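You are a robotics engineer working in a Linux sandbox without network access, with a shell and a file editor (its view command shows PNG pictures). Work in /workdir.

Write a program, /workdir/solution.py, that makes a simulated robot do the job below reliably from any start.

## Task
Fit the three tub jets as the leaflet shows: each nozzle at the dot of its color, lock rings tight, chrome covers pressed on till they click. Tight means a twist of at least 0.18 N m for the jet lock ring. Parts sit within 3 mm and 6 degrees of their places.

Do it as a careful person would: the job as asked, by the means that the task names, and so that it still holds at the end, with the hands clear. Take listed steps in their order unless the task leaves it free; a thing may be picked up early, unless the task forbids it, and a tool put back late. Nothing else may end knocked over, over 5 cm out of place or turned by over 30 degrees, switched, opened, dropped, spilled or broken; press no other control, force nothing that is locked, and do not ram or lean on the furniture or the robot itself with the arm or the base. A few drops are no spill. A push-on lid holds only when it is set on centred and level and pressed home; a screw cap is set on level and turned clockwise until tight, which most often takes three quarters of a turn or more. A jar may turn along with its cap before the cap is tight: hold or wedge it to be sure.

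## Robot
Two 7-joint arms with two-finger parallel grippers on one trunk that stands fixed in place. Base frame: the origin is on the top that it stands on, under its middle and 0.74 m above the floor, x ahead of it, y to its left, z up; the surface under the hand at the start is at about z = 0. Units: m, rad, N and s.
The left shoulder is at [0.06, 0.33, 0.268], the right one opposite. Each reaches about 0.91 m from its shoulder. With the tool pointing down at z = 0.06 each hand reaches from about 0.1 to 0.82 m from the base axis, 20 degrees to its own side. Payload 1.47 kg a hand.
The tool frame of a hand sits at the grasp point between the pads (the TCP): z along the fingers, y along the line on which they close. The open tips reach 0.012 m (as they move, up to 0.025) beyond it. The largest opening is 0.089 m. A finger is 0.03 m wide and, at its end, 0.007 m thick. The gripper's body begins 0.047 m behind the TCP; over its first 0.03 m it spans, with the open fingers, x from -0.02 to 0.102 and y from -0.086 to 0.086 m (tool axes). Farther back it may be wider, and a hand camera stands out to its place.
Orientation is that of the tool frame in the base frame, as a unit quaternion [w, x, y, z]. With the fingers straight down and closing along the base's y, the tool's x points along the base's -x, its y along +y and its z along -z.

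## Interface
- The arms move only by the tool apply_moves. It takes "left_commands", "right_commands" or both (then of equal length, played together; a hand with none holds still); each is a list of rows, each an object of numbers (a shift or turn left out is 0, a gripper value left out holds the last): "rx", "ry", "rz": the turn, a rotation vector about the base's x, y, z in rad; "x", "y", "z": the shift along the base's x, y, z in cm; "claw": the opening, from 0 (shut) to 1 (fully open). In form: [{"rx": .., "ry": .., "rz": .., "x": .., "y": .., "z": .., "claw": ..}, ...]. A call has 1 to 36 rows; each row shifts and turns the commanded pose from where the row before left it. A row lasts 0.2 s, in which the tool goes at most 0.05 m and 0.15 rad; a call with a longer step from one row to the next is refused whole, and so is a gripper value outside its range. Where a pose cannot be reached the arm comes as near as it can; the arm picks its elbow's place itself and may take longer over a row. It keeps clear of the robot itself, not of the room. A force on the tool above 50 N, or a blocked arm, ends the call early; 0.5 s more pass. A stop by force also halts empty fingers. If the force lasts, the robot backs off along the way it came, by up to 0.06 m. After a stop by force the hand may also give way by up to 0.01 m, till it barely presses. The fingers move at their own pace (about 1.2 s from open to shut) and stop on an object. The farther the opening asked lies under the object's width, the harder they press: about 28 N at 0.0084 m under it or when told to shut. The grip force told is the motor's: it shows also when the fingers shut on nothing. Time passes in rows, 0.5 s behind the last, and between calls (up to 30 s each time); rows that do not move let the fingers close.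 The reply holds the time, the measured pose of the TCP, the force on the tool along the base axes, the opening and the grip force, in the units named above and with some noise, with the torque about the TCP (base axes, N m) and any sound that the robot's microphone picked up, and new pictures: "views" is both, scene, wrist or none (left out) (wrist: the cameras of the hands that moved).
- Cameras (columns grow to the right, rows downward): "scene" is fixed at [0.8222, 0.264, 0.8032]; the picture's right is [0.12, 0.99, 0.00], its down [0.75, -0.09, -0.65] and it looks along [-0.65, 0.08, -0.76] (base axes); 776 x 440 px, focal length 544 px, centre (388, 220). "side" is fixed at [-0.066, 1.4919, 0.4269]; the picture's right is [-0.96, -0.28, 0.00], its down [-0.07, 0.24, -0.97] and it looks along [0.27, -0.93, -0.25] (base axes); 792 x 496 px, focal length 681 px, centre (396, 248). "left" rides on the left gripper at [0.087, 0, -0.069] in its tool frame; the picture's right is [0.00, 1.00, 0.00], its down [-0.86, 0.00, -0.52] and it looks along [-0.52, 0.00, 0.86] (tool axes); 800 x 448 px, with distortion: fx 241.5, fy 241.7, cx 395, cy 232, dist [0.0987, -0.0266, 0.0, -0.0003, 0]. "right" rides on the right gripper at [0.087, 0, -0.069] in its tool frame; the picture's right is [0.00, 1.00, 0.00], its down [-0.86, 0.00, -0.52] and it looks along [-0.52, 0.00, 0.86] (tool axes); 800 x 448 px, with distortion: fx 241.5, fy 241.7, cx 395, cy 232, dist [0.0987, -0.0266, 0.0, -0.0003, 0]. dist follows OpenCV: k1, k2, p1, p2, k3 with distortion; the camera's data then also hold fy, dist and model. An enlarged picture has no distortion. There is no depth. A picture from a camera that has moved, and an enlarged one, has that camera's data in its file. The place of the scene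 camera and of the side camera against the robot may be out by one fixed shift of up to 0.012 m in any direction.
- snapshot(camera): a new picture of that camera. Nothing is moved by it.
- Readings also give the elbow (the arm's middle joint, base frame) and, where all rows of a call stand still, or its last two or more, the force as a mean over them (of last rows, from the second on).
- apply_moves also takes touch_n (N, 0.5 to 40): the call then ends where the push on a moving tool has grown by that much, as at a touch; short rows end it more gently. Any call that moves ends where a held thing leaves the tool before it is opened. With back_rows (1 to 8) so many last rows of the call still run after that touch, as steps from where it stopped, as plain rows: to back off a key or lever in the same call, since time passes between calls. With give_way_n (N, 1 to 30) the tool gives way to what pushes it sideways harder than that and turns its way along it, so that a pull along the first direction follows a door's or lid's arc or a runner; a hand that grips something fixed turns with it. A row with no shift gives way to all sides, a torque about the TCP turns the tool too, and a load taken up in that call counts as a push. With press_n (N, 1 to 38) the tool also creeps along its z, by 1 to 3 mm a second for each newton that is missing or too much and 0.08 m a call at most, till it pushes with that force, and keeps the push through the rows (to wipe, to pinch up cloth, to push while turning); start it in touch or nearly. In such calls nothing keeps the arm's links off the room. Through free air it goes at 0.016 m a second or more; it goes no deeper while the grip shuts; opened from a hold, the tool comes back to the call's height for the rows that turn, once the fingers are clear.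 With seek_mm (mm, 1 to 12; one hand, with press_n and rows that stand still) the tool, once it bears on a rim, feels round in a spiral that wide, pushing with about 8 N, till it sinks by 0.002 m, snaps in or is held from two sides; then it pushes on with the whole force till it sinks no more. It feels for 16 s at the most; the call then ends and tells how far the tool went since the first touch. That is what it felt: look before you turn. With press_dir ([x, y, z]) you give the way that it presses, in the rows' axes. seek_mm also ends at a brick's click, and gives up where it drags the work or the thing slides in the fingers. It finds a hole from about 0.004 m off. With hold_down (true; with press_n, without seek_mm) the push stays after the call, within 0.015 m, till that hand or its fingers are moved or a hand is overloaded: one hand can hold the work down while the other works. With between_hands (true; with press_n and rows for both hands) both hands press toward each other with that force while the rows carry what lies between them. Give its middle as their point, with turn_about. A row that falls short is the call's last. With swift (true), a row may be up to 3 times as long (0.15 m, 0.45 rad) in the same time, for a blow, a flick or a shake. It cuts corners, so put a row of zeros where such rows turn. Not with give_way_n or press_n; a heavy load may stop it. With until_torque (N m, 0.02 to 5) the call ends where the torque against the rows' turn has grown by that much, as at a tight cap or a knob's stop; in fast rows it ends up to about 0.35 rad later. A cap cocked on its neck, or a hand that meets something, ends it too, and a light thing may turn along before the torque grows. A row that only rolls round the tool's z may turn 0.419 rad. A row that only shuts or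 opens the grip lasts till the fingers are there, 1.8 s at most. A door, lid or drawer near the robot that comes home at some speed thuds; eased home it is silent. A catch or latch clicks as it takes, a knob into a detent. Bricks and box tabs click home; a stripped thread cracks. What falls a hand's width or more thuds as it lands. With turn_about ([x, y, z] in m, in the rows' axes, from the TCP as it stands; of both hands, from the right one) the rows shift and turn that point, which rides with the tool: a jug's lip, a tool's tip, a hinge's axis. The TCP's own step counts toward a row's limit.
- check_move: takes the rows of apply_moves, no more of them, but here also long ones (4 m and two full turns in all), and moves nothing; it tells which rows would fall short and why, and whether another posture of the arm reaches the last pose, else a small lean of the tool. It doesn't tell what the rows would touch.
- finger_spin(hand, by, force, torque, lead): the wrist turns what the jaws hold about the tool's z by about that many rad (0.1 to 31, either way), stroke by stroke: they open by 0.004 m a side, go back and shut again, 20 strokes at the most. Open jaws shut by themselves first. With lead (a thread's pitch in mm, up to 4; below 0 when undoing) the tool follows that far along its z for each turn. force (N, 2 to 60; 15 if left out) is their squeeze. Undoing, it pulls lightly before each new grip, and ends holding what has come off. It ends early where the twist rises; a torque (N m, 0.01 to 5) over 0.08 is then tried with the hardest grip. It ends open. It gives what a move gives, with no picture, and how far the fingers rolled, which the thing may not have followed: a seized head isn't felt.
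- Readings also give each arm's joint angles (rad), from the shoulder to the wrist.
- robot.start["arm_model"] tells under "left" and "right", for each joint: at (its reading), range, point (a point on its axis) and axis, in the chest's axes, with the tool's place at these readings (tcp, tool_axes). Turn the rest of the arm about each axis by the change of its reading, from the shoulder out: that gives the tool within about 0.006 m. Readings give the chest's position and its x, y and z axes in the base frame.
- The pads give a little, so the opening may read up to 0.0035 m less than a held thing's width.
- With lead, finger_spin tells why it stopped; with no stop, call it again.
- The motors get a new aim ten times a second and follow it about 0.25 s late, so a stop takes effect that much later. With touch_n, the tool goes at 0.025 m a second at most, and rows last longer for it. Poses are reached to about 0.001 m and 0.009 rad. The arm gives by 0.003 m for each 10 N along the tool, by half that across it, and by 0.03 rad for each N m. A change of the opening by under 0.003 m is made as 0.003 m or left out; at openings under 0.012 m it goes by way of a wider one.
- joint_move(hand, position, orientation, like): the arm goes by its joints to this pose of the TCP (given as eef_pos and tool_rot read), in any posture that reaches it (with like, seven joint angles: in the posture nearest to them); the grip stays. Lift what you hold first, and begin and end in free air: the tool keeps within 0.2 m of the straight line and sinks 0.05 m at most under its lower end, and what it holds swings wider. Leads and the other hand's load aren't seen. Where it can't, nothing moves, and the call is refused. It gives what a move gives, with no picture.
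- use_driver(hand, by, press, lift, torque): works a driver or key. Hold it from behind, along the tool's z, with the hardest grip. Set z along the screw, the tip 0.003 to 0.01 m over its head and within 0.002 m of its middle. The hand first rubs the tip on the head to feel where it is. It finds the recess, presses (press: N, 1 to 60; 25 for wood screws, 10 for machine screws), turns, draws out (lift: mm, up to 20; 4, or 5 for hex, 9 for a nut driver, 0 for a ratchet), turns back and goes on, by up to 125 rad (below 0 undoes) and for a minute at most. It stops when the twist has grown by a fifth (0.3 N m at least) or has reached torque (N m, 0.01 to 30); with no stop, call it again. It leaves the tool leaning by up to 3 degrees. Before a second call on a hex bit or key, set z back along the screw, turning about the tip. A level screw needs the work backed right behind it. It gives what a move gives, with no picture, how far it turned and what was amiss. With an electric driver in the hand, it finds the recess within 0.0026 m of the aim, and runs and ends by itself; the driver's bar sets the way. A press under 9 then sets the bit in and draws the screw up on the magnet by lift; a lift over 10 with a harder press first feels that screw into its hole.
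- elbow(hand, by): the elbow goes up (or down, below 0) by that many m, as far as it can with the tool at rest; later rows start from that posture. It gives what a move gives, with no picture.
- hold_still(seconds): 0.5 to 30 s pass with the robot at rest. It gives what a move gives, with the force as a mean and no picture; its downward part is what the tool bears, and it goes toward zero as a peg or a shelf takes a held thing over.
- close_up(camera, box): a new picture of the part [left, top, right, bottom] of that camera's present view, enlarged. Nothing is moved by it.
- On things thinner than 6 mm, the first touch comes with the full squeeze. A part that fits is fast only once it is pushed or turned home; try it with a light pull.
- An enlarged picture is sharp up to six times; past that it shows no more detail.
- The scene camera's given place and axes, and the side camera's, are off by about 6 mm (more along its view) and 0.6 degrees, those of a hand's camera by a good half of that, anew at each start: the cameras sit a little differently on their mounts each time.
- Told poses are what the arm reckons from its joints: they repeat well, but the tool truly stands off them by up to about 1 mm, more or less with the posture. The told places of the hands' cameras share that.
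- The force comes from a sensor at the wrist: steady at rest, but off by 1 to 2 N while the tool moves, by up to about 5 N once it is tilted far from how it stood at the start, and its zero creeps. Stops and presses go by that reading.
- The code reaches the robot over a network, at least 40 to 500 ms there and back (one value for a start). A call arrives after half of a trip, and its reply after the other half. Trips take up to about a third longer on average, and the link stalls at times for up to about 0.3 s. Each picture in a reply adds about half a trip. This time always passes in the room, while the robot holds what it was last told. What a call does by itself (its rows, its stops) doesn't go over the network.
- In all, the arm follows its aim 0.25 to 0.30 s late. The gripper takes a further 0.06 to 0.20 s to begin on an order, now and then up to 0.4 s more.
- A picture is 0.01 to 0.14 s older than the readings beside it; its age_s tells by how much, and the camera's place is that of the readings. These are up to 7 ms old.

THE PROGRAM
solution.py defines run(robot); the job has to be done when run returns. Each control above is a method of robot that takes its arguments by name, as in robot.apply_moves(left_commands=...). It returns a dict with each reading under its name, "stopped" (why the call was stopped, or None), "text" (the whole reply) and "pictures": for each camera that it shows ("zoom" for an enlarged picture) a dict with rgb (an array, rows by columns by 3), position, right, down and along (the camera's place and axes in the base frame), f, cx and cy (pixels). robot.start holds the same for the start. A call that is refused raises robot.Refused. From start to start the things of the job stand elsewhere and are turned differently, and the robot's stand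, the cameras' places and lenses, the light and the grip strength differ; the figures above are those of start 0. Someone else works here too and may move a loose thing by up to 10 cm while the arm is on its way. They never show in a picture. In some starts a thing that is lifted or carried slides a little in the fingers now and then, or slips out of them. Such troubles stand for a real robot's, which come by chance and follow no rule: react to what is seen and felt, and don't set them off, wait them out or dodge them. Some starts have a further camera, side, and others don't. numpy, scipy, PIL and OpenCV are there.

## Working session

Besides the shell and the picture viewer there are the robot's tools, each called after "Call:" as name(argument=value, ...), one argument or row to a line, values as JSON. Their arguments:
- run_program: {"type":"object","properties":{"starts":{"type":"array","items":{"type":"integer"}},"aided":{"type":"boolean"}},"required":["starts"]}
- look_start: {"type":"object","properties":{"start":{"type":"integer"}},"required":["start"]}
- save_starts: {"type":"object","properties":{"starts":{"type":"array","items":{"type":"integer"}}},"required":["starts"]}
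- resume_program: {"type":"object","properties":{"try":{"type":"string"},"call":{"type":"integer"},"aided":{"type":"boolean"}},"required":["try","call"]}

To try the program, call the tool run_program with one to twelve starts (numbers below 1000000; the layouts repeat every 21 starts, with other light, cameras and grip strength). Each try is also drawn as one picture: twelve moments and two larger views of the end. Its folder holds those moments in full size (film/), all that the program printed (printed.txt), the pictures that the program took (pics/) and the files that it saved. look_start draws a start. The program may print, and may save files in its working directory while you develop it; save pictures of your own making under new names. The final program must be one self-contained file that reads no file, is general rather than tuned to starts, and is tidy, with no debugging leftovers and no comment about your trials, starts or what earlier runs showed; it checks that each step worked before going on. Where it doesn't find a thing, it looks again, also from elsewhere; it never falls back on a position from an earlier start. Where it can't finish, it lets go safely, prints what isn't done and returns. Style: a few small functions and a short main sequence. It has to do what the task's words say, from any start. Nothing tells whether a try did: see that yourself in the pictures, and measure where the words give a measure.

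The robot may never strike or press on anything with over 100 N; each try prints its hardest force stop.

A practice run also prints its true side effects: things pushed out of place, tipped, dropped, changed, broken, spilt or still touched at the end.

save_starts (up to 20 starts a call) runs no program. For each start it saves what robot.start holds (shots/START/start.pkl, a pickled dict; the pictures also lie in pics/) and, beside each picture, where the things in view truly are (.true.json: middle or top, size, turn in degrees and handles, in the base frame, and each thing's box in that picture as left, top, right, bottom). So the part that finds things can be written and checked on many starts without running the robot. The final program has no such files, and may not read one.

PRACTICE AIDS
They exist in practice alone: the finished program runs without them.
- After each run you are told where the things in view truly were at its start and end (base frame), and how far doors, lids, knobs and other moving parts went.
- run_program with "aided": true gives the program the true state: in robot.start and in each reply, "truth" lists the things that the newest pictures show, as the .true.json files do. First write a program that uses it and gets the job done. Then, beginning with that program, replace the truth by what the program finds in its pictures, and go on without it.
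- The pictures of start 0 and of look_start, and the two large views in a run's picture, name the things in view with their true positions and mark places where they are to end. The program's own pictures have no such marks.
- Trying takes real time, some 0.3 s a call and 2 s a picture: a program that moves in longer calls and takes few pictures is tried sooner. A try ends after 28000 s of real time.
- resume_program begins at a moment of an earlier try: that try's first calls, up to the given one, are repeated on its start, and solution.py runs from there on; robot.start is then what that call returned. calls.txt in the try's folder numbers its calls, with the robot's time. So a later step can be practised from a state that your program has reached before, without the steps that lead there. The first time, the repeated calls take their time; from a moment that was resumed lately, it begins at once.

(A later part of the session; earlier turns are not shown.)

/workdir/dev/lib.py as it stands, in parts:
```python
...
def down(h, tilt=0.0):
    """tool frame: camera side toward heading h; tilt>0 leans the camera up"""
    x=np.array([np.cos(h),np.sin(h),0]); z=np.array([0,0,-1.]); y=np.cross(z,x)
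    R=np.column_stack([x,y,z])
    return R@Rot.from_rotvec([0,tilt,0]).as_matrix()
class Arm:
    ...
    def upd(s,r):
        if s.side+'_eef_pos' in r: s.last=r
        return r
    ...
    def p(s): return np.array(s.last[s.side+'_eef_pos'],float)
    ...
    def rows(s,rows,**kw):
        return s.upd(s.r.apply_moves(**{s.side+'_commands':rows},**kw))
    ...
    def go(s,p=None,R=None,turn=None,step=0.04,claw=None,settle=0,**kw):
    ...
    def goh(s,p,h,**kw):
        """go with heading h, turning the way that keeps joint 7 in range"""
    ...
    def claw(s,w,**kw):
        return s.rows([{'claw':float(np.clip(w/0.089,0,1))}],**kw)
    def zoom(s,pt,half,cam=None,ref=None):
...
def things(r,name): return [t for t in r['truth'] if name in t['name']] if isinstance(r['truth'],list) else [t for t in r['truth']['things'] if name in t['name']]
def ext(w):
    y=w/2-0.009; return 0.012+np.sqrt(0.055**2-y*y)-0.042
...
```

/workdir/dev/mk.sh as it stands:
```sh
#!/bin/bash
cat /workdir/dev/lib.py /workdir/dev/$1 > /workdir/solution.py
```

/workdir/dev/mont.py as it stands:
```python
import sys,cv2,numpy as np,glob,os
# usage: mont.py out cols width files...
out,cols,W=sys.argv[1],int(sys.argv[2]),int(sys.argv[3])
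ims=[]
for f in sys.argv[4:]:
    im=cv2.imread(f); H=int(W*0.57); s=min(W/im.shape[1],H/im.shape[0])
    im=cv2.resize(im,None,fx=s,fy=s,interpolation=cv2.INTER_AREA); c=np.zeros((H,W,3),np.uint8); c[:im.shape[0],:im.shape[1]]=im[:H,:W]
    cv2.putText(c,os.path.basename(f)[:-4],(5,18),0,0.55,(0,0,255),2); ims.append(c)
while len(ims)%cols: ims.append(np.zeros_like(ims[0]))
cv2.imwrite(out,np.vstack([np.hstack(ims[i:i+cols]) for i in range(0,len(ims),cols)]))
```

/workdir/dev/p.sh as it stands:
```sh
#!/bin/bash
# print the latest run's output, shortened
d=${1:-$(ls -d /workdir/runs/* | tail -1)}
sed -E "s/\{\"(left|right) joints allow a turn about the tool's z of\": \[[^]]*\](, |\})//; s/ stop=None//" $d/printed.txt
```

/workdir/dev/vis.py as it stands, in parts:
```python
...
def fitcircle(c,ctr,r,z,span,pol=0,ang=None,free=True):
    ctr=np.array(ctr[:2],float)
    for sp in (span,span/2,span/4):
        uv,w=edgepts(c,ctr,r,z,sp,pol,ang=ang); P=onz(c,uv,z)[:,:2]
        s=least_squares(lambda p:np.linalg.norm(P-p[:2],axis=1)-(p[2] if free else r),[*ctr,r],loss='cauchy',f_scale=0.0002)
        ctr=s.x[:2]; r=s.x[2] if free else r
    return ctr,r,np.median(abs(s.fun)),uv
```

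```bash
cd /workdir; for d in $(ls -d runs/* | tail -2); do dev/p.sh $d | cut -c1-200; done; cd $(ls -d runs/* | tail -1)/pics;  python3 /workdir/dev/mont.py /workdir/dev/a.png 3 520 $(ls *zoom.png)
```

```text
[11.5] closed p=[0.2582 0.0504 0.0322] w=0.044 ff=0.9 F=[-0.2, 0.0, 0.1] rel=[-0.0002 -0.0004 -0.0152] g=[0.258, 0.05, 0.017] tilt=0  
[13.0] lift1 p=[0.2582 0.0505 0.0501] w=0.0444 ff=1.4 F=[0.1, 0.1, 0.2] rel=[-0.0002  0.0005 -0.0241] g=[0.258, 0.051, 0.026] tilt=0  
[17.3] over p=[0.2525 0.2502 0.1291] w=0.044 ff=0.0 F=[0.1, -0.2, 0.0] rel=[-0.0395 -0.1152 -0.1121] g=[0.213, 0.135, 0.017] tilt=0  
[18.8] pre p=[0.2532 0.2501 0.0978] w=0.044 ff=0.0 F=[-0.1, -0.1, 0.1] rel=[-0.0402 -0.1151 -0.0808] g=[0.213, 0.135, 0.017] tilt=0  
[21.1] on p=[0.2531 0.2498 0.0824] w=0.044 ff=0.0 F=[0.2, 0.1, -0.1] rel=[-0.0401 -0.1148 -0.0654] g=[0.213, 0.135, 0.017] tilt=0  
[22.4] open p=[0.2531 0.2498 0.0823] w=0.0548 ff=0.0 F=[0.2, -0.2, 0.2] rel=[-0.0401 -0.1148 -0.0653] g=[0.213, 0.135, 0.017] tilt=0  
[30.3] closed p=[0.3036 0.1354 0.032 ] w=0.0404 ff=1.7 F=[0.0, 0.2, 1.4] rel=[-0.0006 -0.0004 -0.015 ] g=[0.303, 0.135, 0.017] tilt=0  
[31.9] lift1 p=[0.3036 0.1345 0.0506] w=0.0404 ff=0.6 F=[0.2, 0.3, -0.4] rel=[-0.0006  0.0005 -0.0336] g=[0.303, 0.135, 0.017] tilt=7  
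[36.5] over p=[0.2534 0.3496 0.1289] w=0.04 ff=0.0 F=[0.2, -0.1, -0.3] rel=[-0.0404 -0.2146 -0.1119] g=[0.213, 0.135, 0.017] tilt=0  
[38.0] pre p=[0.2529 0.3502 0.0971] w=0.04 ff=0.0 F=[0.5, 0.2, 0.2] rel=[-0.0399 -0.2152 -0.0801] g=[0.213, 0.135, 0.017] tilt=0  
[40.5] on p=[0.2534 0.3502 0.0831] w=0.04 ff=0.0 F=[0.4, 0.0, 0.0] rel=[-0.0404 -0.2152 -0.0661] g=[0.213, 0.135, 0.017] tilt=0  
[41.6] open p=[0.2534 0.3502 0.0831] w=0.0548 ff=0.2 F=[0.2, 0.0, -0.1] rel=[-0.0404 -0.2152 -0.0661] g=[0.213, 0.135, 0.017] tilt=0  
[48.9] closed p=[0.213  0.135  0.0328] w=0.0423 ff=0.5 F=[0.3, 0.0, 0.5] rel=[ 0.      0.     -0.0158] g=[0.213, 0.135, 0.017] tilt=0  
[50.3] lift1 p=[0.2134 0.1348 0.0501] w=0.042 ff=0.1 F=[0.4, -0.2, -0.4] rel=[ 0.0006  0.0002 -0.0331] g=[0.214, 0.135, 0.017] tilt=0  
[55.8] over p=[0.2532 0.4509 0.1295] w=0.042 ff=0.0 F=[0.2, 0.3, 0.1] rel=[-0.0392 -0.3159 -0.1125] g=[0.214, 0.135, 0.017] tilt=0  
[57.3] pre p=[0.2528 0.4499 0.0964] w=0.042 ff=0.1 F=[0.3, 0.2, 0.2] rel=[-0.0388 -0.3149 -0.0794] g=[0.214, 0.135, 0.017] tilt=0  
[59.4] on p=[0.2531 0.4502 0.0837] w=0.042 ff=0.1 F=[0.4, 0.1, -0.1] rel=[-0.0391 -0.3152 -0.0667] g=[0.214, 0.135, 0.017] tilt=0  
[60.7] open p=[0.2531 0.4502 0.0837] w=0.0548 ff=0.1 F=[0.5, -0.2, -0.1] rel=[-0.0391 -0.3152 -0.0667] g=[0.214, 0.135, 0.017] tilt=0  
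[13.2] closed p=[0.2585 0.0507 0.0323] w=0.0427 ff=1.2 F=[0.0, -0.1, 0.4] rel=[-0.0005  0.0003 -0.0153] g=[0.258, 0.051, 0.017] tilt=0  
[15.0] lift1 p=[0.2577 0.05   0.0496] w=0.0437 ff=1.7 F=[0.0, -0.1, -0.1] rel=[-0.0007 -0.001  -0.0326] g=[0.257, 0.049, 0.017] tilt=3  
[20.1] over p=[0.2528 0.2502 0.1301] w=0.0423 ff=0.1 F=[0.2, -0.3, 0.0] rel=[-0.0398 -0.1152 -0.1131] g=[0.213, 0.135, 0.017] tilt=0  
[21.9] pre p=[0.2523 0.2503 0.0973] w=0.0423 ff=0.1 F=[0.1, 0.0, 0.1] rel=[-0.0393 -0.1153 -0.0803] g=[0.213, 0.135, 0.017] tilt=0  
[24.5] on p=[0.2531 0.2504 0.0825] w=0.0423 ff=0.1 F=[0.1, 0.1, 0.2] rel=[-0.0401 -0.1154 -0.0655] g=[0.213, 0.135, 0.017] tilt=0  
[26.2] open p=[0.2532 0.2504 0.0826] w=0.0542 ff=0.0 F=[0.2, 0.0, 0.2] rel=[-0.0402 -0.1154 -0.0656] g=[0.213, 0.135, 0.017] tilt=0  
[33.5] closed p=[0.3037 0.1351 0.0317] w=0.0403 ff=1.2 F=[-0.1, -0.1, 0.2] rel=[-0.0007 -0.0001 -0.0147] g=[0.303, 0.135, 0.017] tilt=0  
[35.3] lift1 p=[0.3033 0.1349 0.0502] w=0.0395 ff=0.1 F=[0.1, 0.0, -0.1] rel=[-0.0003  0.0001 -0.0332] g=[0.303, 0.135, 0.017] tilt=0  
[40.4] over p=[0.2511 0.3503 0.1285] w=0.0395 ff=0.0 F=[-0.1, -0.2, 0.0] rel=[-0.0381 -0.2153 -0.1115] g=[0.213, 0.135, 0.017] tilt=0  
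[42.2] pre p=[0.2534 0.3493 0.0976] w=0.0395 ff=0.1 F=[0.0, -0.1, 0.2] rel=[-0.0404 -0.2143 -0.0806] g=[0.213, 0.135, 0.017] tilt=0  
[44.8] on p=[0.2532 0.3499 0.082 ] w=0.0395 ff=0.0 F=[0.2, 0.0, 0.0] rel=[-0.0402 -0.2149 -0.065 ] g=[0.213, 0.135, 0.017] tilt=0  
[46.4] open p=[0.2532 0.35   0.082 ] w=0.0542 ff=0.2 F=[0.0, -0.1, 0.0] rel=[-0.0402 -0.215  -0.065 ] g=[0.213, 0.135, 0.017] tilt=0  
[54.2] closed p=[0.2129 0.135  0.0325] w=0.042 ff=1.0 F=[0.1, -0.1, 0.2] rel=[ 0.0001  0.     -0.0155] g=[0.213, 0.135, 0.017] tilt=0  
[56.0] lift1 p=[0.2132 0.1346 0.0497] w=0.0423 ff=2.2 F=[-0.1, -0.1, -0.2] rel=[-0.0002  0.0004 -0.0247] g=[0.213, 0.135, 0.025] tilt=0  
[62.0] over p=[0.253  0.4494 0.1306] w=0.0416 ff=0.0 F=[0.1, -0.4, -0.1] rel=[-0.04   -0.3154 -0.1136] g=[0.213, 0.134, 0.017] tilt=0  
[63.8] pre p=[0.2526 0.4494 0.0968] w=0.0416 ff=0.0 F=[0.0, 0.0, 0.0] rel=[-0.0396 -0.3154 -0.0798] g=[0.213, 0.134, 0.017] tilt=0  
[66.4] on p=[0.2536 0.4496 0.0822] w=0.0416 ff=0.0 F=[-0.1, 0.2, 0.0] rel=[-0.0406 -0.3156 -0.0652] g=[0.213, 0.134, 0.017] tilt=0  
[67.8] open p=[0.2537 0.4496 0.0823] w=0.0542 ff=0.1 F=[-0.1, -0.1, 0.1] rel=[-0.0407 -0.3156 -0.0653] g=[0.213, 0.134, 0.017] tilt=0  
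```

```bash
cd /workdir
cat > dev/e6.py <<'EOF'
def gs(robot,L,tag):
    r=robot.snapshot(camera='left')
    g=min(things(r,'gasket'),key=lambda t:np.linalg.norm(np.array(t['centre'])-L.p))
    l=L.last
    return f" | {tag} w={l['left_grip_width']*1000:.1f} ff={l['left_finger_force']} dz={(g['centre'][2]-L.p[2])*1000:.0f} t={g['tilt']}", g['centre']
def run(robot):
    L=Arm(robot,'left'); Rr=Arm(robot,'right')
    Rr.go([0.30,-0.25,0.35])
    x,y=0.258,0.05
    L.goh([x,y,0.15],0.0,claw=0.057/0.089)
    for w,sp in ((0.038,0.005),(0.038,0.03),(0.036,0.005),(0.036,0.03),(0.034,0.005),(0.034,0.03),(0.030,0.005),(0.040,0.03),(0.044,0.03),(0.02,0.005)):
        L.go([x,y,0.0335],down(0.0),step=0.02); 
        L.claw(w); s=f"{w} {sp} closed w={L.last['left_grip_width']} ff={L.last['left_finger_force']}"
        L.go([x,y,0.06],step=sp); a,_=gs(robot,L,'lift'); s+=a
        ws=[]
        for i in range(4): 
            L.upd(robot.hold_still(seconds=0.5)); ws.append((round(L.last['left_grip_width']*1000,1),L.last['left_finger_force']))
        a,c=gs(robot,L,'wait'); s+=a
        print(s,ws)
        if c[2]>0.025: L.go([x,y,0.06-c[2]+0.018],step=0.01)
        L.claw(0.057)
        x,y=c[:2]
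EOF
dev/mk.sh e6.py
```

```text
(no output)
```

Call:
run_program(
  starts=[2],
  aided=true,
)

```text
start 2: the program ran to its end; ended at 113 s after 111 calls; force stops 0; side effects: none; picture: runs/010_start2/film.png
truly, at the start (base frame, m): blue jet nozzle middle [0.241, 0.691, 0.035], turned -65.0 degrees; jet gasket middle [0.213, 0.135, 0.017], turned -90.0 degrees; yellow jet nozzle middle [0.218, 0.575, 0.035], turned -90.0 degrees; jet gasket middle [0.258, 0.05, 0.017], turned -90.0 degrees; grey jet nozzle middle [0.27, 0.591, 0.035], turned 108.0 degrees; jet gasket middle [0.303, 0.135, 0.017], turned -90.0 degrees; jet lock ring middle [0.403, 0.6, 0.015], turned -90.0 degrees; chrome jet cover middle [0.403, 0.28, 0.021], turned -90.0 degrees; jet lock ring middle [0.434, 0.511, 0.015], turned -145.0 degrees; chrome jet cover middle [0.403, 0.19, 0.021], turned -90.0 degrees; jet lock ring middle [0.366, 0.411, 0.015], turned -130.0 degrees; chrome jet cover middle [0.375, 0.095, 0.021], turned 83.0 degrees; jet panel middle [0.253, 0.35, 0.039], turned -90.0 degrees; tub jets leaflet middle [0.6, 0.35, 0.133], turned -90.0 degrees; tub jets board middle [0.328, 0.35, 0.007], turned -90.0 degrees; teal pajama top middle [0.31, -0.228, 0.022], its own corners (two of the hem, then the upper outer ends) [[0.333, -0.279, 0.003], [0.304, -0.224, 0.002], [0.372, -0.196, 0.001], [0.195, -0.272, 0.002]], the middle of its top edge [0.275, -0.183, 0.002], 22% lying open
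truly, at the end (base frame, m): blue jet nozzle middle [0.241, 0.691, 0.035], turned -65.0 degrees; jet gasket middle [0.213, 0.135, 0.017], turned -90.0 degrees; yellow jet nozzle middle [0.218, 0.575, 0.035], turned -90.0 degrees; jet gasket middle [0.259, 0.054, 0.017], turned -90.0 degrees; grey jet nozzle middle [0.27, 0.591, 0.035], turned 108.0 degrees; jet gasket middle [0.303, 0.135, 0.017], turned -90.0 degrees; jet lock ring middle [0.403, 0.6, 0.015], turned -90.0 degrees; chrome jet cover middle [0.403, 0.28, 0.021], turned -90.0 degrees; jet lock ring middle [0.434, 0.511, 0.015], turned -145.0 degrees; chrome jet cover middle [0.403, 0.19, 0.021], turned -90.0 degrees; jet lock ring middle [0.366, 0.411, 0.015], turned -130.0 degrees; chrome jet cover middle [0.375, 0.095, 0.021], turned 83.0 degrees; teal pajama top middle [0.31, -0.228, 0.022], its own corners (two of the hem, then the upper outer ends) [[0.333, -0.279, 0.003], [0.304, -0.224, 0.002], [0.372, -0.196, 0.001], [0.195, -0.272, 0.002]], the middle of its top edge [0.275, -0.183, 0.002], 22% lying open; jet panel middle [0.253, 0.35, 0.039], turned -90.0 degrees; tub jets board middle [0.328, 0.35, 0.007], turned -90.0 degrees; folded pajama top middle [0.577, -0.264, 0.031], turned 1.0 degrees
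0.038 0.005 closed w=0.0384 ff=1.8 | lift w=38.4 ff=1.3 dz=-19 t=1 | wait w=38.4 ff=1.5 dz=-20 t=1 [(38.4, 1.1), (38.4, 1.3), (38.4, 1.5), (38.4, 1.5)]
0.038 0.03 closed w=0.038 ff=1.8 | lift w=37.6 ff=1.0 dz=-18 t=0 | wait w=37.6 ff=1.6 dz=-18 t=0 [(37.6, 1.1), (37.6, 1.6), (37.6, 2.1), (37.6, 1.6)]
0.036 0.005 closed w=0.0364 ff=2.1 | lift w=36.4 ff=1.9 dz=-19 t=0 | wait w=36.4 ff=1.4 dz=-18 t=0 [(36.4, 1.2), (36.4, 1.6), (36.4, 1.6), (36.4, 1.4)]
0.036 0.03 closed w=0.0348 ff=2.3 | lift w=34.4 ff=2.0 dz=-17 t=0 | wait w=34.8 ff=1.9 dz=-17 t=0 [(34.8, 2.4), (34.4, 1.9), (34.8, 1.4), (34.8, 1.9)]
0.034 0.005 closed w=0.0344 ff=3.1 | lift w=34.4 ff=2.6 dz=-17 t=0 | wait w=34.4 ff=2.0 dz=-17 t=0 [(34.4, 2.7), (34.4, 2.1), (34.4, 2.0), (34.4, 2.0)]
0.034 0.03 closed w=0.0324 ff=2.9 | lift w=32.4 ff=3.3 dz=-17 t=0 | wait w=32.4 ff=3.4 dz=-17 t=0 [(32.4, 3.5), (32.4, 3.0), (32.4, 3.5), (32.4, 3.4)]
0.03 0.005 closed w=0.0316 ff=4.2 | lift w=31.6 ff=2.9 dz=-17 t=0 | wait w=31.6 ff=3.8 dz=-17 t=0 [(31.6, 3.7), (31.6, 3.3), (31.6, 3.4), (31.6, 3.8)]
0.04 0.03 closed w=0.04 ff=1.7 | lift w=40.4 ff=1.0 dz=-23 t=0 | wait w=39.6 ff=0.1 dz=-42 t=0 [(39.6, 0.1), (39.6, 0.2), (39.6, 0.0), (39.6, 0.1)]
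0.044 0.03 closed w=0.044 ff=0.4 | lift w=44.0 ff=1.8 dz=-22 t=1 | wait w=43.6 ff=0.1 dz=-43 t=0 [(43.6, 0.1), (43.6, 0.0), (43.6, 0.1), (43.6, 0.1)]
0.02 0.005 closed w=0.0248 ff=15.0 | lift w=24.8 ff=14.8 dz=-18 t=0 | wait w=24.8 ff=15.0 dz=-18 t=0 [(24.8, 15.1), (24.8, 14.9), (24.8, 15.1), (24.8, 15.0)]
```

```bash
cd /workdir
cat > dev/e7.py <<'EOF'
def gs(robot,L,tag,r=None,name='gasket'):
    r=r or robot.snapshot(camera='left')
    g=min(things(r,name),key=lambda t:np.linalg.norm(np.array(t['centre'])-L.p))
    l=L.last
    print(f"[{l['clock']}] {tag} p={L.p} w={l['left_grip_width']} ff={l['left_finger_force']} F={l['left_force']} dz={(g['centre'][2]-L.p[2])*1000:.0f} g={g['centre']} tilt={g['tilt']} {(l['stopped'] or '')[:30]} {l.get('sound','')}")
def run(robot):
    L=Arm(robot,'left')
    G=[[0.258,0.05],[0.303,0.135],[0.213,0.135]]
    S=[[0.2535,0.25],[0.2535,0.35],[0.2535,0.45]]
    for i,(g,s) in enumerate(zip(G,S)):
        x,y=g
        L.goh([x,y,0.15],0.0,claw=0.057/0.089)
        L.go([x,y,0.0335],down(0.0),step=0.02); 
        L.claw(0.034)
        L.go([x,y,0.14],step=0.02)
        L.go([*s,0.14],step=0.03); gs(robot,L,'over',L.zoom([*s,0.11],0.045))
        L.go([*s,0.11],down(0.0),step=0.01)
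        L.go([*s,0.096],down(0.0),step=0.005); gs(robot,L,'pre',L.zoom([*s,0.075],0.035))
        if i==0:
            L.claw(0.052)
        elif i==1:
            L.rows([{'claw':0.037/0.089},{'z':-0.2},{'z':-0.2}]+[{'claw':w/89} for w in (41,45,49,53)])
        else:
            L.go([*s,0.085],step=0.002,touch_n=3); gs(robot,L,'touch',L.zoom([*s,0.075],0.035))
            L.claw(0.052)
        gs(robot,L,'open',L.zoom([*s,0.07],0.035))
        L.go([*s,0.15]); gs(robot,L,'up',L.zoom([*s,0.07],0.035))
EOF
dev/mk.sh e7.py
```

```text
(no output)
```

Call:
resume_program(
  try="runs/007_start0",
  call=34,
  aided=true,
)

```text
start 0: the program ran to its end; ended at 125 s after 44 calls; force stops 0; side effects: none; picture: runs/011_start0/film.png
truly, at the start (base frame, m): blue jet nozzle middle [0.22, 0.669, 0.035], turned -157.0 degrees; jet gasket middle [0.213, 0.135, 0.017], turned -90.0 degrees; yellow jet nozzle middle [0.161, 0.568, 0.035], turned 11.0 degrees; jet gasket middle [0.258, 0.05, 0.017], turned -90.0 degrees; grey jet nozzle middle [0.257, 0.575, 0.035], turned 31.0 degrees; jet gasket middle [0.303, 0.135, 0.017], turned -90.0 degrees; jet lock ring middle [0.429, 0.598, 0.015], turned -170.0 degrees; chrome jet cover middle [0.382, 0.286, 0.021], turned 135.0 degrees; jet lock ring middle [0.427, 0.499, 0.015], turned 41.0 degrees; chrome jet cover middle [0.408, 0.16, 0.021], turned -16.0 degrees; jet lock ring middle [0.409, 0.407, 0.015], turned -1.0 degrees; chrome jet cover middle [0.408, 0.04, 0.021], turned -62.0 degrees; teal pajama top middle [0.31, -0.228, 0.022], its own corners (two of the hem, then the upper outer ends) [[0.333, -0.279, 0.003], [0.304, -0.224, 0.002], [0.372, -0.196, 0.001], [0.195, -0.272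, 0.002]], the middle of its top edge [0.275, -0.183, 0.002], 22% lying open
truly, at the end (base frame, m): blue jet nozzle middle [0.254, 0.45, 0.067], turned -157.0 degrees; jet gasket middle [0.254, 0.45, 0.067], turned -89.0 degrees; yellow jet nozzle middle [0.253, 0.35, 0.067], turned 12.0 degrees; jet gasket middle [0.254, 0.25, 0.066], turned -89.0 degrees; grey jet nozzle middle [0.253, 0.25, 0.067], turned 31.0 degrees; jet gasket middle [0.254, 0.35, 0.071], turned -90.0 degrees; jet lock ring middle [0.429, 0.598, 0.015], turned -170.0 degrees; chrome jet cover middle [0.382, 0.286, 0.021], turned 135.0 degrees; jet lock ring middle [0.427, 0.499, 0.015], turned 41.0 degrees; chrome jet cover middle [0.408, 0.16, 0.021], turned -16.0 degrees; jet lock ring middle [0.409, 0.407, 0.015], turned -1.0 degrees; chrome jet cover middle [0.408, 0.04, 0.021], turned -62.0 degrees; jet panel middle [0.253, 0.35, 0.039], turned -90.0 degrees; tub jets board middle [0.328, 0.35, 0.007], turned -90.0 degrees; teal pajama top middle [0.31, -0.228, 0.022], its own corners (two of the hem, then the upper outer ends) [[0.333, -0.279, 0.003], [0.304, -0.224, 0.002], [0.372, -0.196, 0.001], [0.195, -0.272, 0.002]], the middle of its top edge [0.275, -0.183, 0.002], 22% lying open; tub jets leaflet middle [0.6, 0.35, 0.133], turned -90.0 degrees
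[76.6] over p=[0.2529 0.2502 0.139 ] w=0.0329 ff=3.0 F=[0.1, 0.1, -0.1] dz=-17 g=[0.254, 0.25, 0.122] tilt=0  
[80.1] pre p=[0.2537 0.2501 0.0958] w=0.0481 ff=28.0 F=[0.2, -0.1, 0.2] dz=-16 g=[0.255, 0.25, 0.08] tilt=0  
[81.7] open p=[0.2538 0.2501 0.0959] w=0.0522 ff=0.1 F=[0.1, 0.2, 0.2] dz=-30 g=[0.254, 0.25, 0.066] tilt=15  
[83.2] up p=[0.2535 0.25   0.1496] w=0.0522 ff=0.0 F=[-0.1, 0.2, 0.1] dz=-84 g=[0.254, 0.25, 0.066] tilt=15  
[94.6] over p=[0.2524 0.3496 0.1403] w=0.0352 ff=2.4 F=[0.2, 0.1, 0.0] dz=-17 g=[0.254, 0.349, 0.123] tilt=0  
[97.9] pre p=[0.2534 0.3503 0.0961] w=0.0481 ff=28.3 F=[0.0, 0.0, 0.2] dz=-16 g=[0.254, 0.35, 0.08] tilt=0  
[101.3] open p=[0.2534 0.3502 0.0925] w=0.0536 ff=0.0 F=[0.1, 0.0, 0.1] dz=-22 g=[0.254, 0.35, 0.071] tilt=0  
[102.8] up p=[0.2531 0.3496 0.1497] w=0.0536 ff=0.0 F=[0.3, 0.0, 0.1] dz=-79 g=[0.254, 0.35, 0.071] tilt=0  
[115.5] over p=[0.2533 0.4499 0.1396] w=0.0329 ff=3.3 F=[0.3, 0.1, -0.2] dz=-18 g=[0.255, 0.45, 0.122] tilt=0  
[118.7] pre p=[0.2535 0.4495 0.096 ] w=0.0481 ff=27.4 F=[-0.1, 0.2, 0.1] dz=-16 g=[0.255, 0.449, 0.08] tilt=0  
[121.2] touch p=[0.2538 0.4505 0.0882] w=0.0481 ff=28.1 F=[-0.1, 0.0, 0.3] dz=-16 g=[0.255, 0.45, 0.072] tilt=0 stopped in row 6 (left hand):  
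[122.7] open p=[0.2538 0.4505 0.0881] w=0.0522 ff=0.1 F=[-0.1, 0.2, 0.4] dz=-21 g=[0.254, 0.45, 0.067] tilt=17  
[124.3] up p=[0.2529 0.45   0.1497] w=0.0522 ff=0.0 F=[0.1, 0.2, 0.0] dz=-83 g=[0.254, 0.45, 0.067] tilt=17
```

```bash
cd /workdir; cd $(ls -d runs/* | tail -1)/pics;  python3 /workdir/dev/mont.py /workdir/dev/a.png 4 400 $(ls *zoom.png)
```

```text
(no output)
```

View /workdir/dev/a.png

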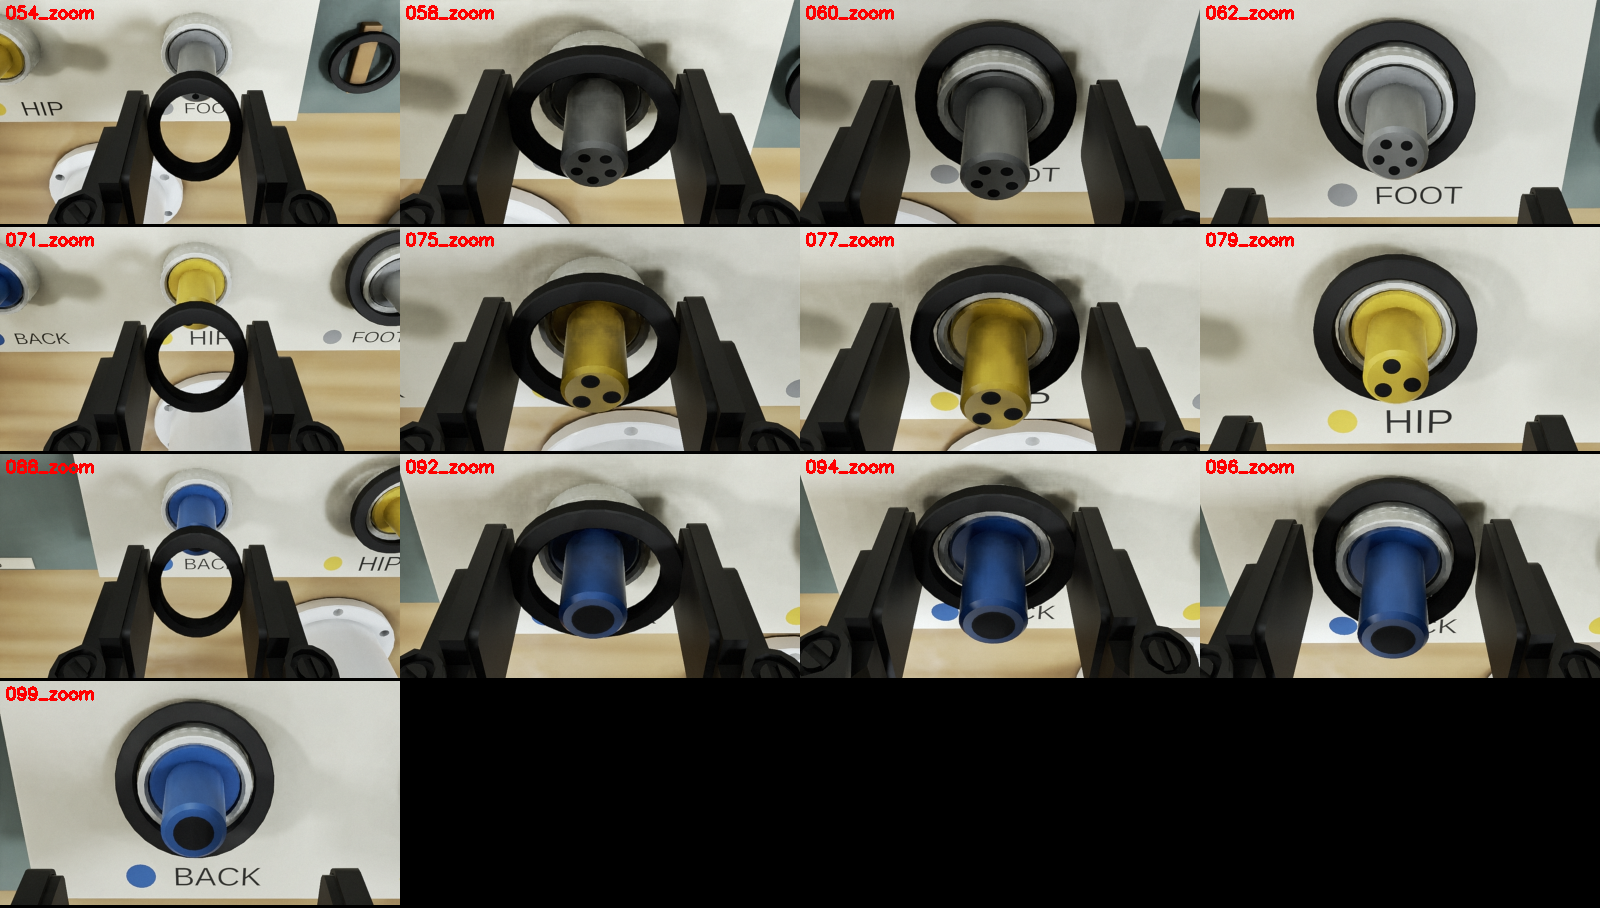

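```bash
cd /workdir
cat > dev/e8.py <<'EOF'
def gs(robot,L,tag,r=None,name='gasket'):
    l=L.last; s=''
    if r is not None:
        g=min(things(r,name),key=lambda t:np.linalg.norm(np.array(t['centre'])-L.p))
        s=f"dz={(g['centre'][2]-L.p[2])*1000:.0f} g={g['centre']} tilt={g['tilt']} yaw={g['yaw']}"
    ex={a:b for a,b in l.items() if not a.startswith(('left','right','chest')) and a not in('text','pictures','truth','stopped','clock','arm_model')}
    print(f"[{l['clock']}] {tag} p={L.p} w={l['left_grip_width']} ff={l['left_finger_force']} F={l['left_force']} {s} {(l['stopped'] or '')[:30]} {ex if not l['stopped'] else l.get('sound','')}")
def run(robot):
    L=Arm(robot,'left')
    G=[[0.258,0.05],[0.303,0.135],[0.213,0.135]]
    S=[[0.2525,0.25],[0.2525,0.35],[0.2540,0.45]]
    for i,(g,s) in enumerate(zip(G,S)):
        x,y=g
        L.goh([x,y,0.15],0.0,claw=0.057/0.089)
        L.go([x,y,0.0335],down(0.0),step=0.02); 
        L.claw(0.034)
        L.go([x,y,0.14],step=0.02)
        L.go([*s,0.14],step=0.03)
        for z in (0.125,0.118,0.112,0.106,0.100):
            L.go([*s,z],down(0.0),step=0.005)
            if i==0: gs(robot,L,'desc')
        L.go([*s,0.093],down(0.0),step=0.005); gs(robot,L,'pre',L.zoom([*s,0.075],0.035))
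        L.go([*s,0.078],step=0.002,touch_n=4); gs(robot,L,'touch',L.zoom([*s,0.075],0.035))
        if L.p[2]>0.085:
            L.rows([{'x':0.}]*3,press_n=6,seek_mm=3); gs(robot,L,'seek',L.zoom([*s,0.075],0.035))
        L.claw(0.054)
        L.go([*s,0.15]); gs(robot,L,'up',L.zoom([*s,0.07],0.035))
EOF
dev/mk.sh e8.py
```

```text
(no output)
```

Call:
resume_program(
  try="runs/007_start0",
  call=34,
  aided=true,
)

```text
start 0: the program ran to its end; ended at 179 s after 60 calls; force stops 0; side effects: none; picture: runs/012_start0/film.png
truly, at the start (base frame, m): blue jet nozzle middle [0.22, 0.669, 0.035], turned -157.0 degrees; jet gasket middle [0.213, 0.135, 0.017], turned -90.0 degrees; yellow jet nozzle middle [0.161, 0.568, 0.035], turned 11.0 degrees; jet gasket middle [0.258, 0.05, 0.017], turned -90.0 degrees; grey jet nozzle middle [0.257, 0.575, 0.035], turned 31.0 degrees; jet gasket middle [0.303, 0.135, 0.017], turned -90.0 degrees; jet lock ring middle [0.429, 0.598, 0.015], turned -170.0 degrees; chrome jet cover middle [0.382, 0.286, 0.021], turned 135.0 degrees; jet lock ring middle [0.427, 0.499, 0.015], turned 41.0 degrees; chrome jet cover middle [0.408, 0.16, 0.021], turned -16.0 degrees; jet lock ring middle [0.409, 0.407, 0.015], turned -1.0 degrees; chrome jet cover middle [0.408, 0.04, 0.021], turned -62.0 degrees; teal pajama top middle [0.31, -0.228, 0.022], its own corners (two of the hem, then the upper outer ends) [[0.333, -0.279, 0.003], [0.304, -0.224, 0.002], [0.372, -0.196, 0.001], [0.195, -0.272, 0.002]], the middle of its top edge [0.275, -0.183, 0.002], 22% lying open
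truly, at the end (base frame, m): blue jet nozzle middle [0.251, 0.453, 0.067], turned -157.0 degrees; jet gasket middle [0.25, 0.454, 0.065], turned -90.0 degrees; yellow jet nozzle middle [0.25, 0.352, 0.067], turned 12.0 degrees; jet gasket middle [0.251, 0.253, 0.064], turned -90.0 degrees; grey jet nozzle middle [0.25, 0.252, 0.067], turned 32.0 degrees; jet gasket middle [0.249, 0.352, 0.069], turned -92.0 degrees; jet lock ring middle [0.429, 0.598, 0.015], turned -170.0 degrees; chrome jet cover middle [0.382, 0.286, 0.021], turned 135.0 degrees; jet lock ring middle [0.427, 0.499, 0.015], turned 41.0 degrees; chrome jet cover middle [0.408, 0.16, 0.021], turned -16.0 degrees; jet lock ring middle [0.409, 0.407, 0.015], turned -1.0 degrees; chrome jet cover middle [0.408, 0.04, 0.021], turned -62.0 degrees; jet panel middle [0.25, 0.353, 0.039], turned -90.0 degrees; tub jets board middle [0.328, 0.35, 0.007], turned -90.0 degrees; teal pajama top middle [0.31, -0.228, 0.022], its own corners (two of the hem, then the upper outer ends) [[0.333, -0.279, 0.003], [0.304, -0.224, 0.002], [0.372, -0.196, 0.001], [0.195, -0.272, 0.002]], the middle of its top edge [0.275, -0.183, 0.002], 22% lying open; tub jets leaflet middle [0.6, 0.35, 0.133], turned -90.0 degrees
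[78.0] desc p=[0.2531 0.2501 0.1252] w=0.0329 ff=3.5 F=[0.1, 0.1, 0.0]   {}
[79.1] desc p=[0.2521 0.2503 0.1177] w=0.0329 ff=4.0 F=[0.0, -0.2, 0.2]   {}
[80.3] desc p=[0.2527 0.2498 0.1122] w=0.04 ff=14.3 F=[-0.1, 0.2, 0.2]   {}
[81.5] desc p=[0.2522 0.2502 0.1061] w=0.0477 ff=27.9 F=[0.1, 0.1, 0.2]   {}
[82.7] desc p=[0.2529 0.2502 0.1001] w=0.0481 ff=27.7 F=[0.1, 0.0, 0.1]   {}
[83.8] pre p=[0.2528 0.2492 0.0934] w=0.0481 ff=28.0 F=[0.2, 0.2, 0.3] dz=-16 g=[0.254, 0.249, 0.077] tilt=0 yaw=-90.0  {}
[86.1] touch p=[0.2527 0.2499 0.0868] w=0.0481 ff=28.0 F=[0.2, 0.2, 0.4] dz=-17 g=[0.254, 0.25, 0.07] tilt=0 yaw=-90.0 stopped in row 6 (left hand):  
[94.0] seek p=[0.2527 0.2512 0.0807] w=0.0481 ff=27.5 F=[-0.1, 0.1, 0.6] dz=-17 g=[0.254, 0.251, 0.064] tilt=0 yaw=-90.0 stopped in row 3 (left hand):  
[96.9] up p=[0.2522 0.2507 0.1497] w=0.054 ff=0.1 F=[0.1, 0.2, -0.1] dz=-86 g=[0.254, 0.251, 0.064] tilt=0 yaw=-90.0  {}
[116.6] pre p=[0.2526 0.35   0.0925] w=0.0481 ff=28.4 F=[-0.1, -0.1, 0.1] dz=-16 g=[0.254, 0.35, 0.076] tilt=0 yaw=-90.0  {}
[118.7] touch p=[0.2526 0.3501 0.0884] w=0.0481 ff=27.7 F=[0.4, 0.0, 0.4] dz=-16 g=[0.254, 0.35, 0.072] tilt=0 yaw=-90.0 stopped in row 5 (left hand):  
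[136.2] seek p=[0.248  0.3529 0.0855] w=0.0481 ff=27.5 F=[0.2, 0.0, 0.1] dz=-16 g=[0.249, 0.352, 0.069] tilt=1 yaw=-92.0  {'the left tool went since the first touch': [-0.0048, 0.0029, -0.0028]}
[139.1] up p=[0.252  0.3499 0.1495] w=0.054 ff=0.0 F=[0.0, -0.1, 0.1] dz=-80 g=[0.249, 0.352, 0.069] tilt=1 yaw=-92.0  {}
[158.9] pre p=[0.2536 0.449  0.0931] w=0.0481 ff=28.2 F=[0.1, 0.2, 0.2] dz=-17 g=[0.254, 0.449, 0.076] tilt=0 yaw=-90.0  {}
[160.8] touch p=[0.2538 0.4499 0.0891] w=0.0481 ff=28.1 F=[0.0, 0.0, 0.8] dz=-16 g=[0.254, 0.45, 0.073] tilt=0 yaw=-90.0 stopped in row 4 (left hand):  
[175.5] seek p=[0.2501 0.4538 0.0821] w=0.0481 ff=27.6 F=[0.6, -0.2, 0.8] dz=-17 g=[0.25, 0.454, 0.065] tilt=1 yaw=-90.0 stopped in row 3 (left hand):  
[178.2] up p=[0.2541 0.4495 0.1495] w=0.054 ff=0.1 F=[0.1, 0.3, 0.4] dz=-84 g=[0.25, 0.454, 0.065] tilt=1 yaw=-90.0  {}
```

```bash
cd /workdir
cat > dev/common.py <<'EOF'
def gs(robot,L,tag,r=None,name='gasket'):
    l=L.last; s=''
    if r is not None:
        g=min(things(r,name),key=lambda t:np.linalg.norm(np.array(t['centre'])-L.p))
        s=f"dz={(g['centre'][2]-L.p[2])*1000:.0f} g={g['centre']} tilt={g['tilt']} yaw={g['yaw']}"
    ex={a:b for a,b in l.items() if not a.startswith(('left','right','chest','stopped')) and a not in('text','pictures','truth','clock','arm_model')}
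    print(f"[{l['clock']}] {tag} p={L.p} h={np.degrees(L.h):.0f} w={l['left_grip_width']} ff={l['left_finger_force']} F={l['left_force']} Tz={l['left_ft_torque'][2]} {s} {(l['stopped'] or '')[:16]} {ex or ''}")
def sock(L,s):
    L.goh([s[0],s[1],0.15],0.0); L.go([s[0],s[1],0.13],down(0.0))
    r=L.zoom([*s,0.07],0.035); c=r['pictures']['zoom']
    ctr,rr,e,_=fitcircle(c,np.array(s)+[0.003,0.0015],0.01445,0.07,0.002,1,free=False)
    return ctr-[0.003,0.0015]
EOF
cat > dev/mk.sh <<'EOF'
#!/bin/bash
cat /workdir/dev/lib.py /workdir/dev/vis.py /workdir/dev/common.py /workdir/dev/$1 > /workdir/solution.py
EOF
cat > dev/e9.py <<'EOF'
def run(robot):
    L=Arm(robot,'left')
    S=[[0.250,0.252],[0.250,0.352],[0.251,0.453]]
    L.claw(0.038)
    for i,s in enumerate(S):
        s=sock(L,s); S[i]=s; print('socket',s)
        L.go([*s,0.10],down(0.0),step=0.01)
        L.go([*s,0.080],step=0.002,touch_n=3); gs(robot,L,'touch')
        L.go([*s,0.080],step=0.002,touch_n=8); gs(robot,L,'touch8')
        L.go([*s,0.080],step=0.002,touch_n=15); gs(robot,L,'touch15',L.zoom([*s,0.065],0.035))
        L.go([*s,0.15])
    x,y=0.409,0.407
    s=sock(L,S[0])
    L.goh([x,y,0.15],0.0,claw=0.06/0.089)
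    L.go([x,y,0.09],down(0.0)); L.zoom([x,y,0.02],0.04)
    L.go([x,y,0.0335],down(0.0),step=0.02)
    L.claw(0.0); gs(robot,L,'ring',L.zoom([x,y,0.02],0.035),'lock')
    L.go([x,y,0.15]); gs(robot,L,'lift',L.zoom([x,y,0.135],0.035),'lock')
    L.go([s[0]-0.03,s[1],0.15]); L.zoom([*s,0.07],0.035)
    L.go([*s,0.13]); L.go([*s,0.103],down(0.0),step=0.01,touch_n=5); gs(robot,L,'pre',L.zoom([*s,0.075],0.035),'lock')
    L.go([*s,0.080],step=0.002,touch_n=4); gs(robot,L,'touch',L.zoom([*s,0.075],0.035),'lock')
EOF
dev/mk.sh e9.py; tail -1 runs/012_start0/calls.txt
```

```text
94 178.4 s close_up
```

Call:
resume_program(
  try="runs/012_start0",
  call=94,
  aided=true,
)

```text
start 0: the program ran to its end; ended at 242 s after 51 calls; force stops 0; side effects: jet ring2 is still touched; picture: runs/013_start0/film.png
truly, at the start (base frame, m): blue jet nozzle middle [0.22, 0.669, 0.035], turned -157.0 degrees; jet gasket middle [0.213, 0.135, 0.017], turned -90.0 degrees; yellow jet nozzle middle [0.161, 0.568, 0.035], turned 11.0 degrees; jet gasket middle [0.258, 0.05, 0.017], turned -90.0 degrees; grey jet nozzle middle [0.257, 0.575, 0.035], turned 31.0 degrees; jet gasket middle [0.303, 0.135, 0.017], turned -90.0 degrees; jet lock ring middle [0.429, 0.598, 0.015], turned -170.0 degrees; chrome jet cover middle [0.382, 0.286, 0.021], turned 135.0 degrees; jet lock ring middle [0.427, 0.499, 0.015], turned 41.0 degrees; chrome jet cover middle [0.408, 0.16, 0.021], turned -16.0 degrees; jet lock ring middle [0.409, 0.407, 0.015], turned -1.0 degrees; chrome jet cover middle [0.408, 0.04, 0.021], turned -62.0 degrees; teal pajama top middle [0.31, -0.228, 0.022], its own corners (two of the hem, then the upper outer ends) [[0.333, -0.279,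 0.003], [0.304, -0.224, 0.002], [0.372, -0.196, 0.001], [0.195, -0.272, 0.002]], the middle of its top edge [0.275, -0.183, 0.002], 22% lying open
truly, at the end (base frame, m): blue jet nozzle middle [0.251, 0.452, 0.067], turned -157.0 degrees; jet gasket middle [0.251, 0.453, 0.06], turned -90.0 degrees; yellow jet nozzle middle [0.251, 0.352, 0.067], turned 12.0 degrees; jet gasket middle [0.252, 0.252, 0.06], turned -90.0 degrees; grey jet nozzle middle [0.251, 0.252, 0.067], turned 32.0 degrees; jet gasket middle [0.251, 0.353, 0.06], turned -92.0 degrees; jet lock ring middle [0.429, 0.598, 0.015], turned -170.0 degrees; chrome jet cover middle [0.382, 0.286, 0.021], turned 135.0 degrees; jet lock ring middle [0.427, 0.499, 0.015], turned 41.0 degrees; chrome jet cover middle [0.408, 0.16, 0.021], turned -16.0 degrees; jet lock ring middle [0.251, 0.252, 0.075], turned 0.0 degrees; chrome jet cover middle [0.408, 0.04, 0.021], turned -62.0 degrees; jet panel middle [0.251, 0.352, 0.039], turned -90.0 degrees; tub jets board middle [0.328, 0.35, 0.007], turned -90.0 degrees; teal pajama top middle [0.31, -0.228, 0.022], its own corners (two of the hem, then the upper outer ends) [[0.333, -0.279, 0.003], [0.304, -0.224, 0.002], [0.372, -0.196, 0.001], [0.195, -0.272, 0.002]], the middle of its top edge [0.275, -0.183, 0.002], 22% lying open; tub jets leaflet middle [0.6, 0.35, 0.133], turned -90.0 degrees
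socket [0.2506 0.2525]
[187.7] touch p=[0.2509 0.2524 0.0911] h=0 w=0.0381 ff=0.1 F=[0.2, 0.1, 0.2] Tz=-0.01  stopped in row 7 
[189.6] touch8 p=[0.2511 0.252  0.0879] h=0 w=0.0381 ff=0.0 F=[0.2, -0.1, 0.3] Tz=0.0  stopped in row 6 
[191.3] touch15 p=[0.251  0.2521 0.0867] h=0 w=0.0381 ff=0.0 F=[-1.7, 1.1, 2.3] Tz=-0.04 dz=-28 g=[0.251, 0.253, 0.059] tilt=0 yaw=-90.0 stopped in row 4 
socket [0.2508 0.3527]
[201.0] touch p=[0.2511 0.3526 0.0957] h=-0 w=0.0381 ff=0.0 F=[-0.2, 0.5, 0.6] Tz=0.0  stopped in row 4 
[202.5] touch8 p=[0.251  0.353  0.0956] h=-0 w=0.0381 ff=0.1 F=[-0.2, 0.0, 1.0] Tz=0.01  stopped in row 3 
[205.1] touch15 p=[0.2516 0.3536 0.0866] h=-0 w=0.0385 ff=0.1 F=[1.1, 0.2, 1.6] Tz=0.03 dz=-27 g=[0.251, 0.353, 0.06] tilt=0 yaw=-92.0 stopped in row 8 
socket [0.2512 0.4525]
[214.2] touch p=[0.2513 0.453  0.0922] h=0 w=0.0381 ff=0.0 F=[0.1, 0.3, 0.3] Tz=0.01  stopped in row 6 
[215.7] touch8 p=[0.2518 0.453  0.0917] h=0 w=0.0381 ff=0.1 F=[-0.1, 0.1, 0.2] Tz=0.01  stopped in row 4 
[217.9] touch15 p=[0.2518 0.4534 0.0864] h=0 w=0.0385 ff=0.9 F=[0.1, -0.2, 1.6] Tz=0.02 dz=-26 g=[0.251, 0.454, 0.06] tilt=0 yaw=-90.0 stopped in row 6 
[232.1] ring p=[0.4088 0.4073 0.0335] h=0 w=0.0462 ff=27.7 F=[0.1, -0.1, 0.7] Tz=0.0 dz=-19 g=[0.409, 0.408, 0.015] tilt=0 yaw=0.0  
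[233.9] lift p=[0.4095 0.4062 0.1501] h=0 w=0.0462 ff=27.6 F=[0.0, 0.1, 0.2] Tz=0.0 dz=-19 g=[0.41, 0.407, 0.131] tilt=0 yaw=0.0  
[239.7] pre p=[0.2497 0.252  0.1029] h=0 w=0.0462 ff=27.2 F=[0.1, 0.2, 0.3] Tz=0.0 dz=-20 g=[0.25, 0.252, 0.083] tilt=0 yaw=0.0  
[241.9] touch p=[0.2511 0.2519 0.095 ] h=0 w=0.0462 ff=27.4 F=[-0.3, 0.2, 0.7] Tz=0.0 dz=-20 g=[0.251, 0.252, 0.075] tilt=0 yaw=0.0 stopped in row 6
```

```bash
cd /workdir; d=$(ls -d runs/* | tail -1); tail -1 $d/calls.txt; cd $d/pics;  python3 /workdir/dev/mont.py /workdir/dev/a.png 4 400 $(ls *zoom.png)
```

```text
145 242.2 s close_up
```

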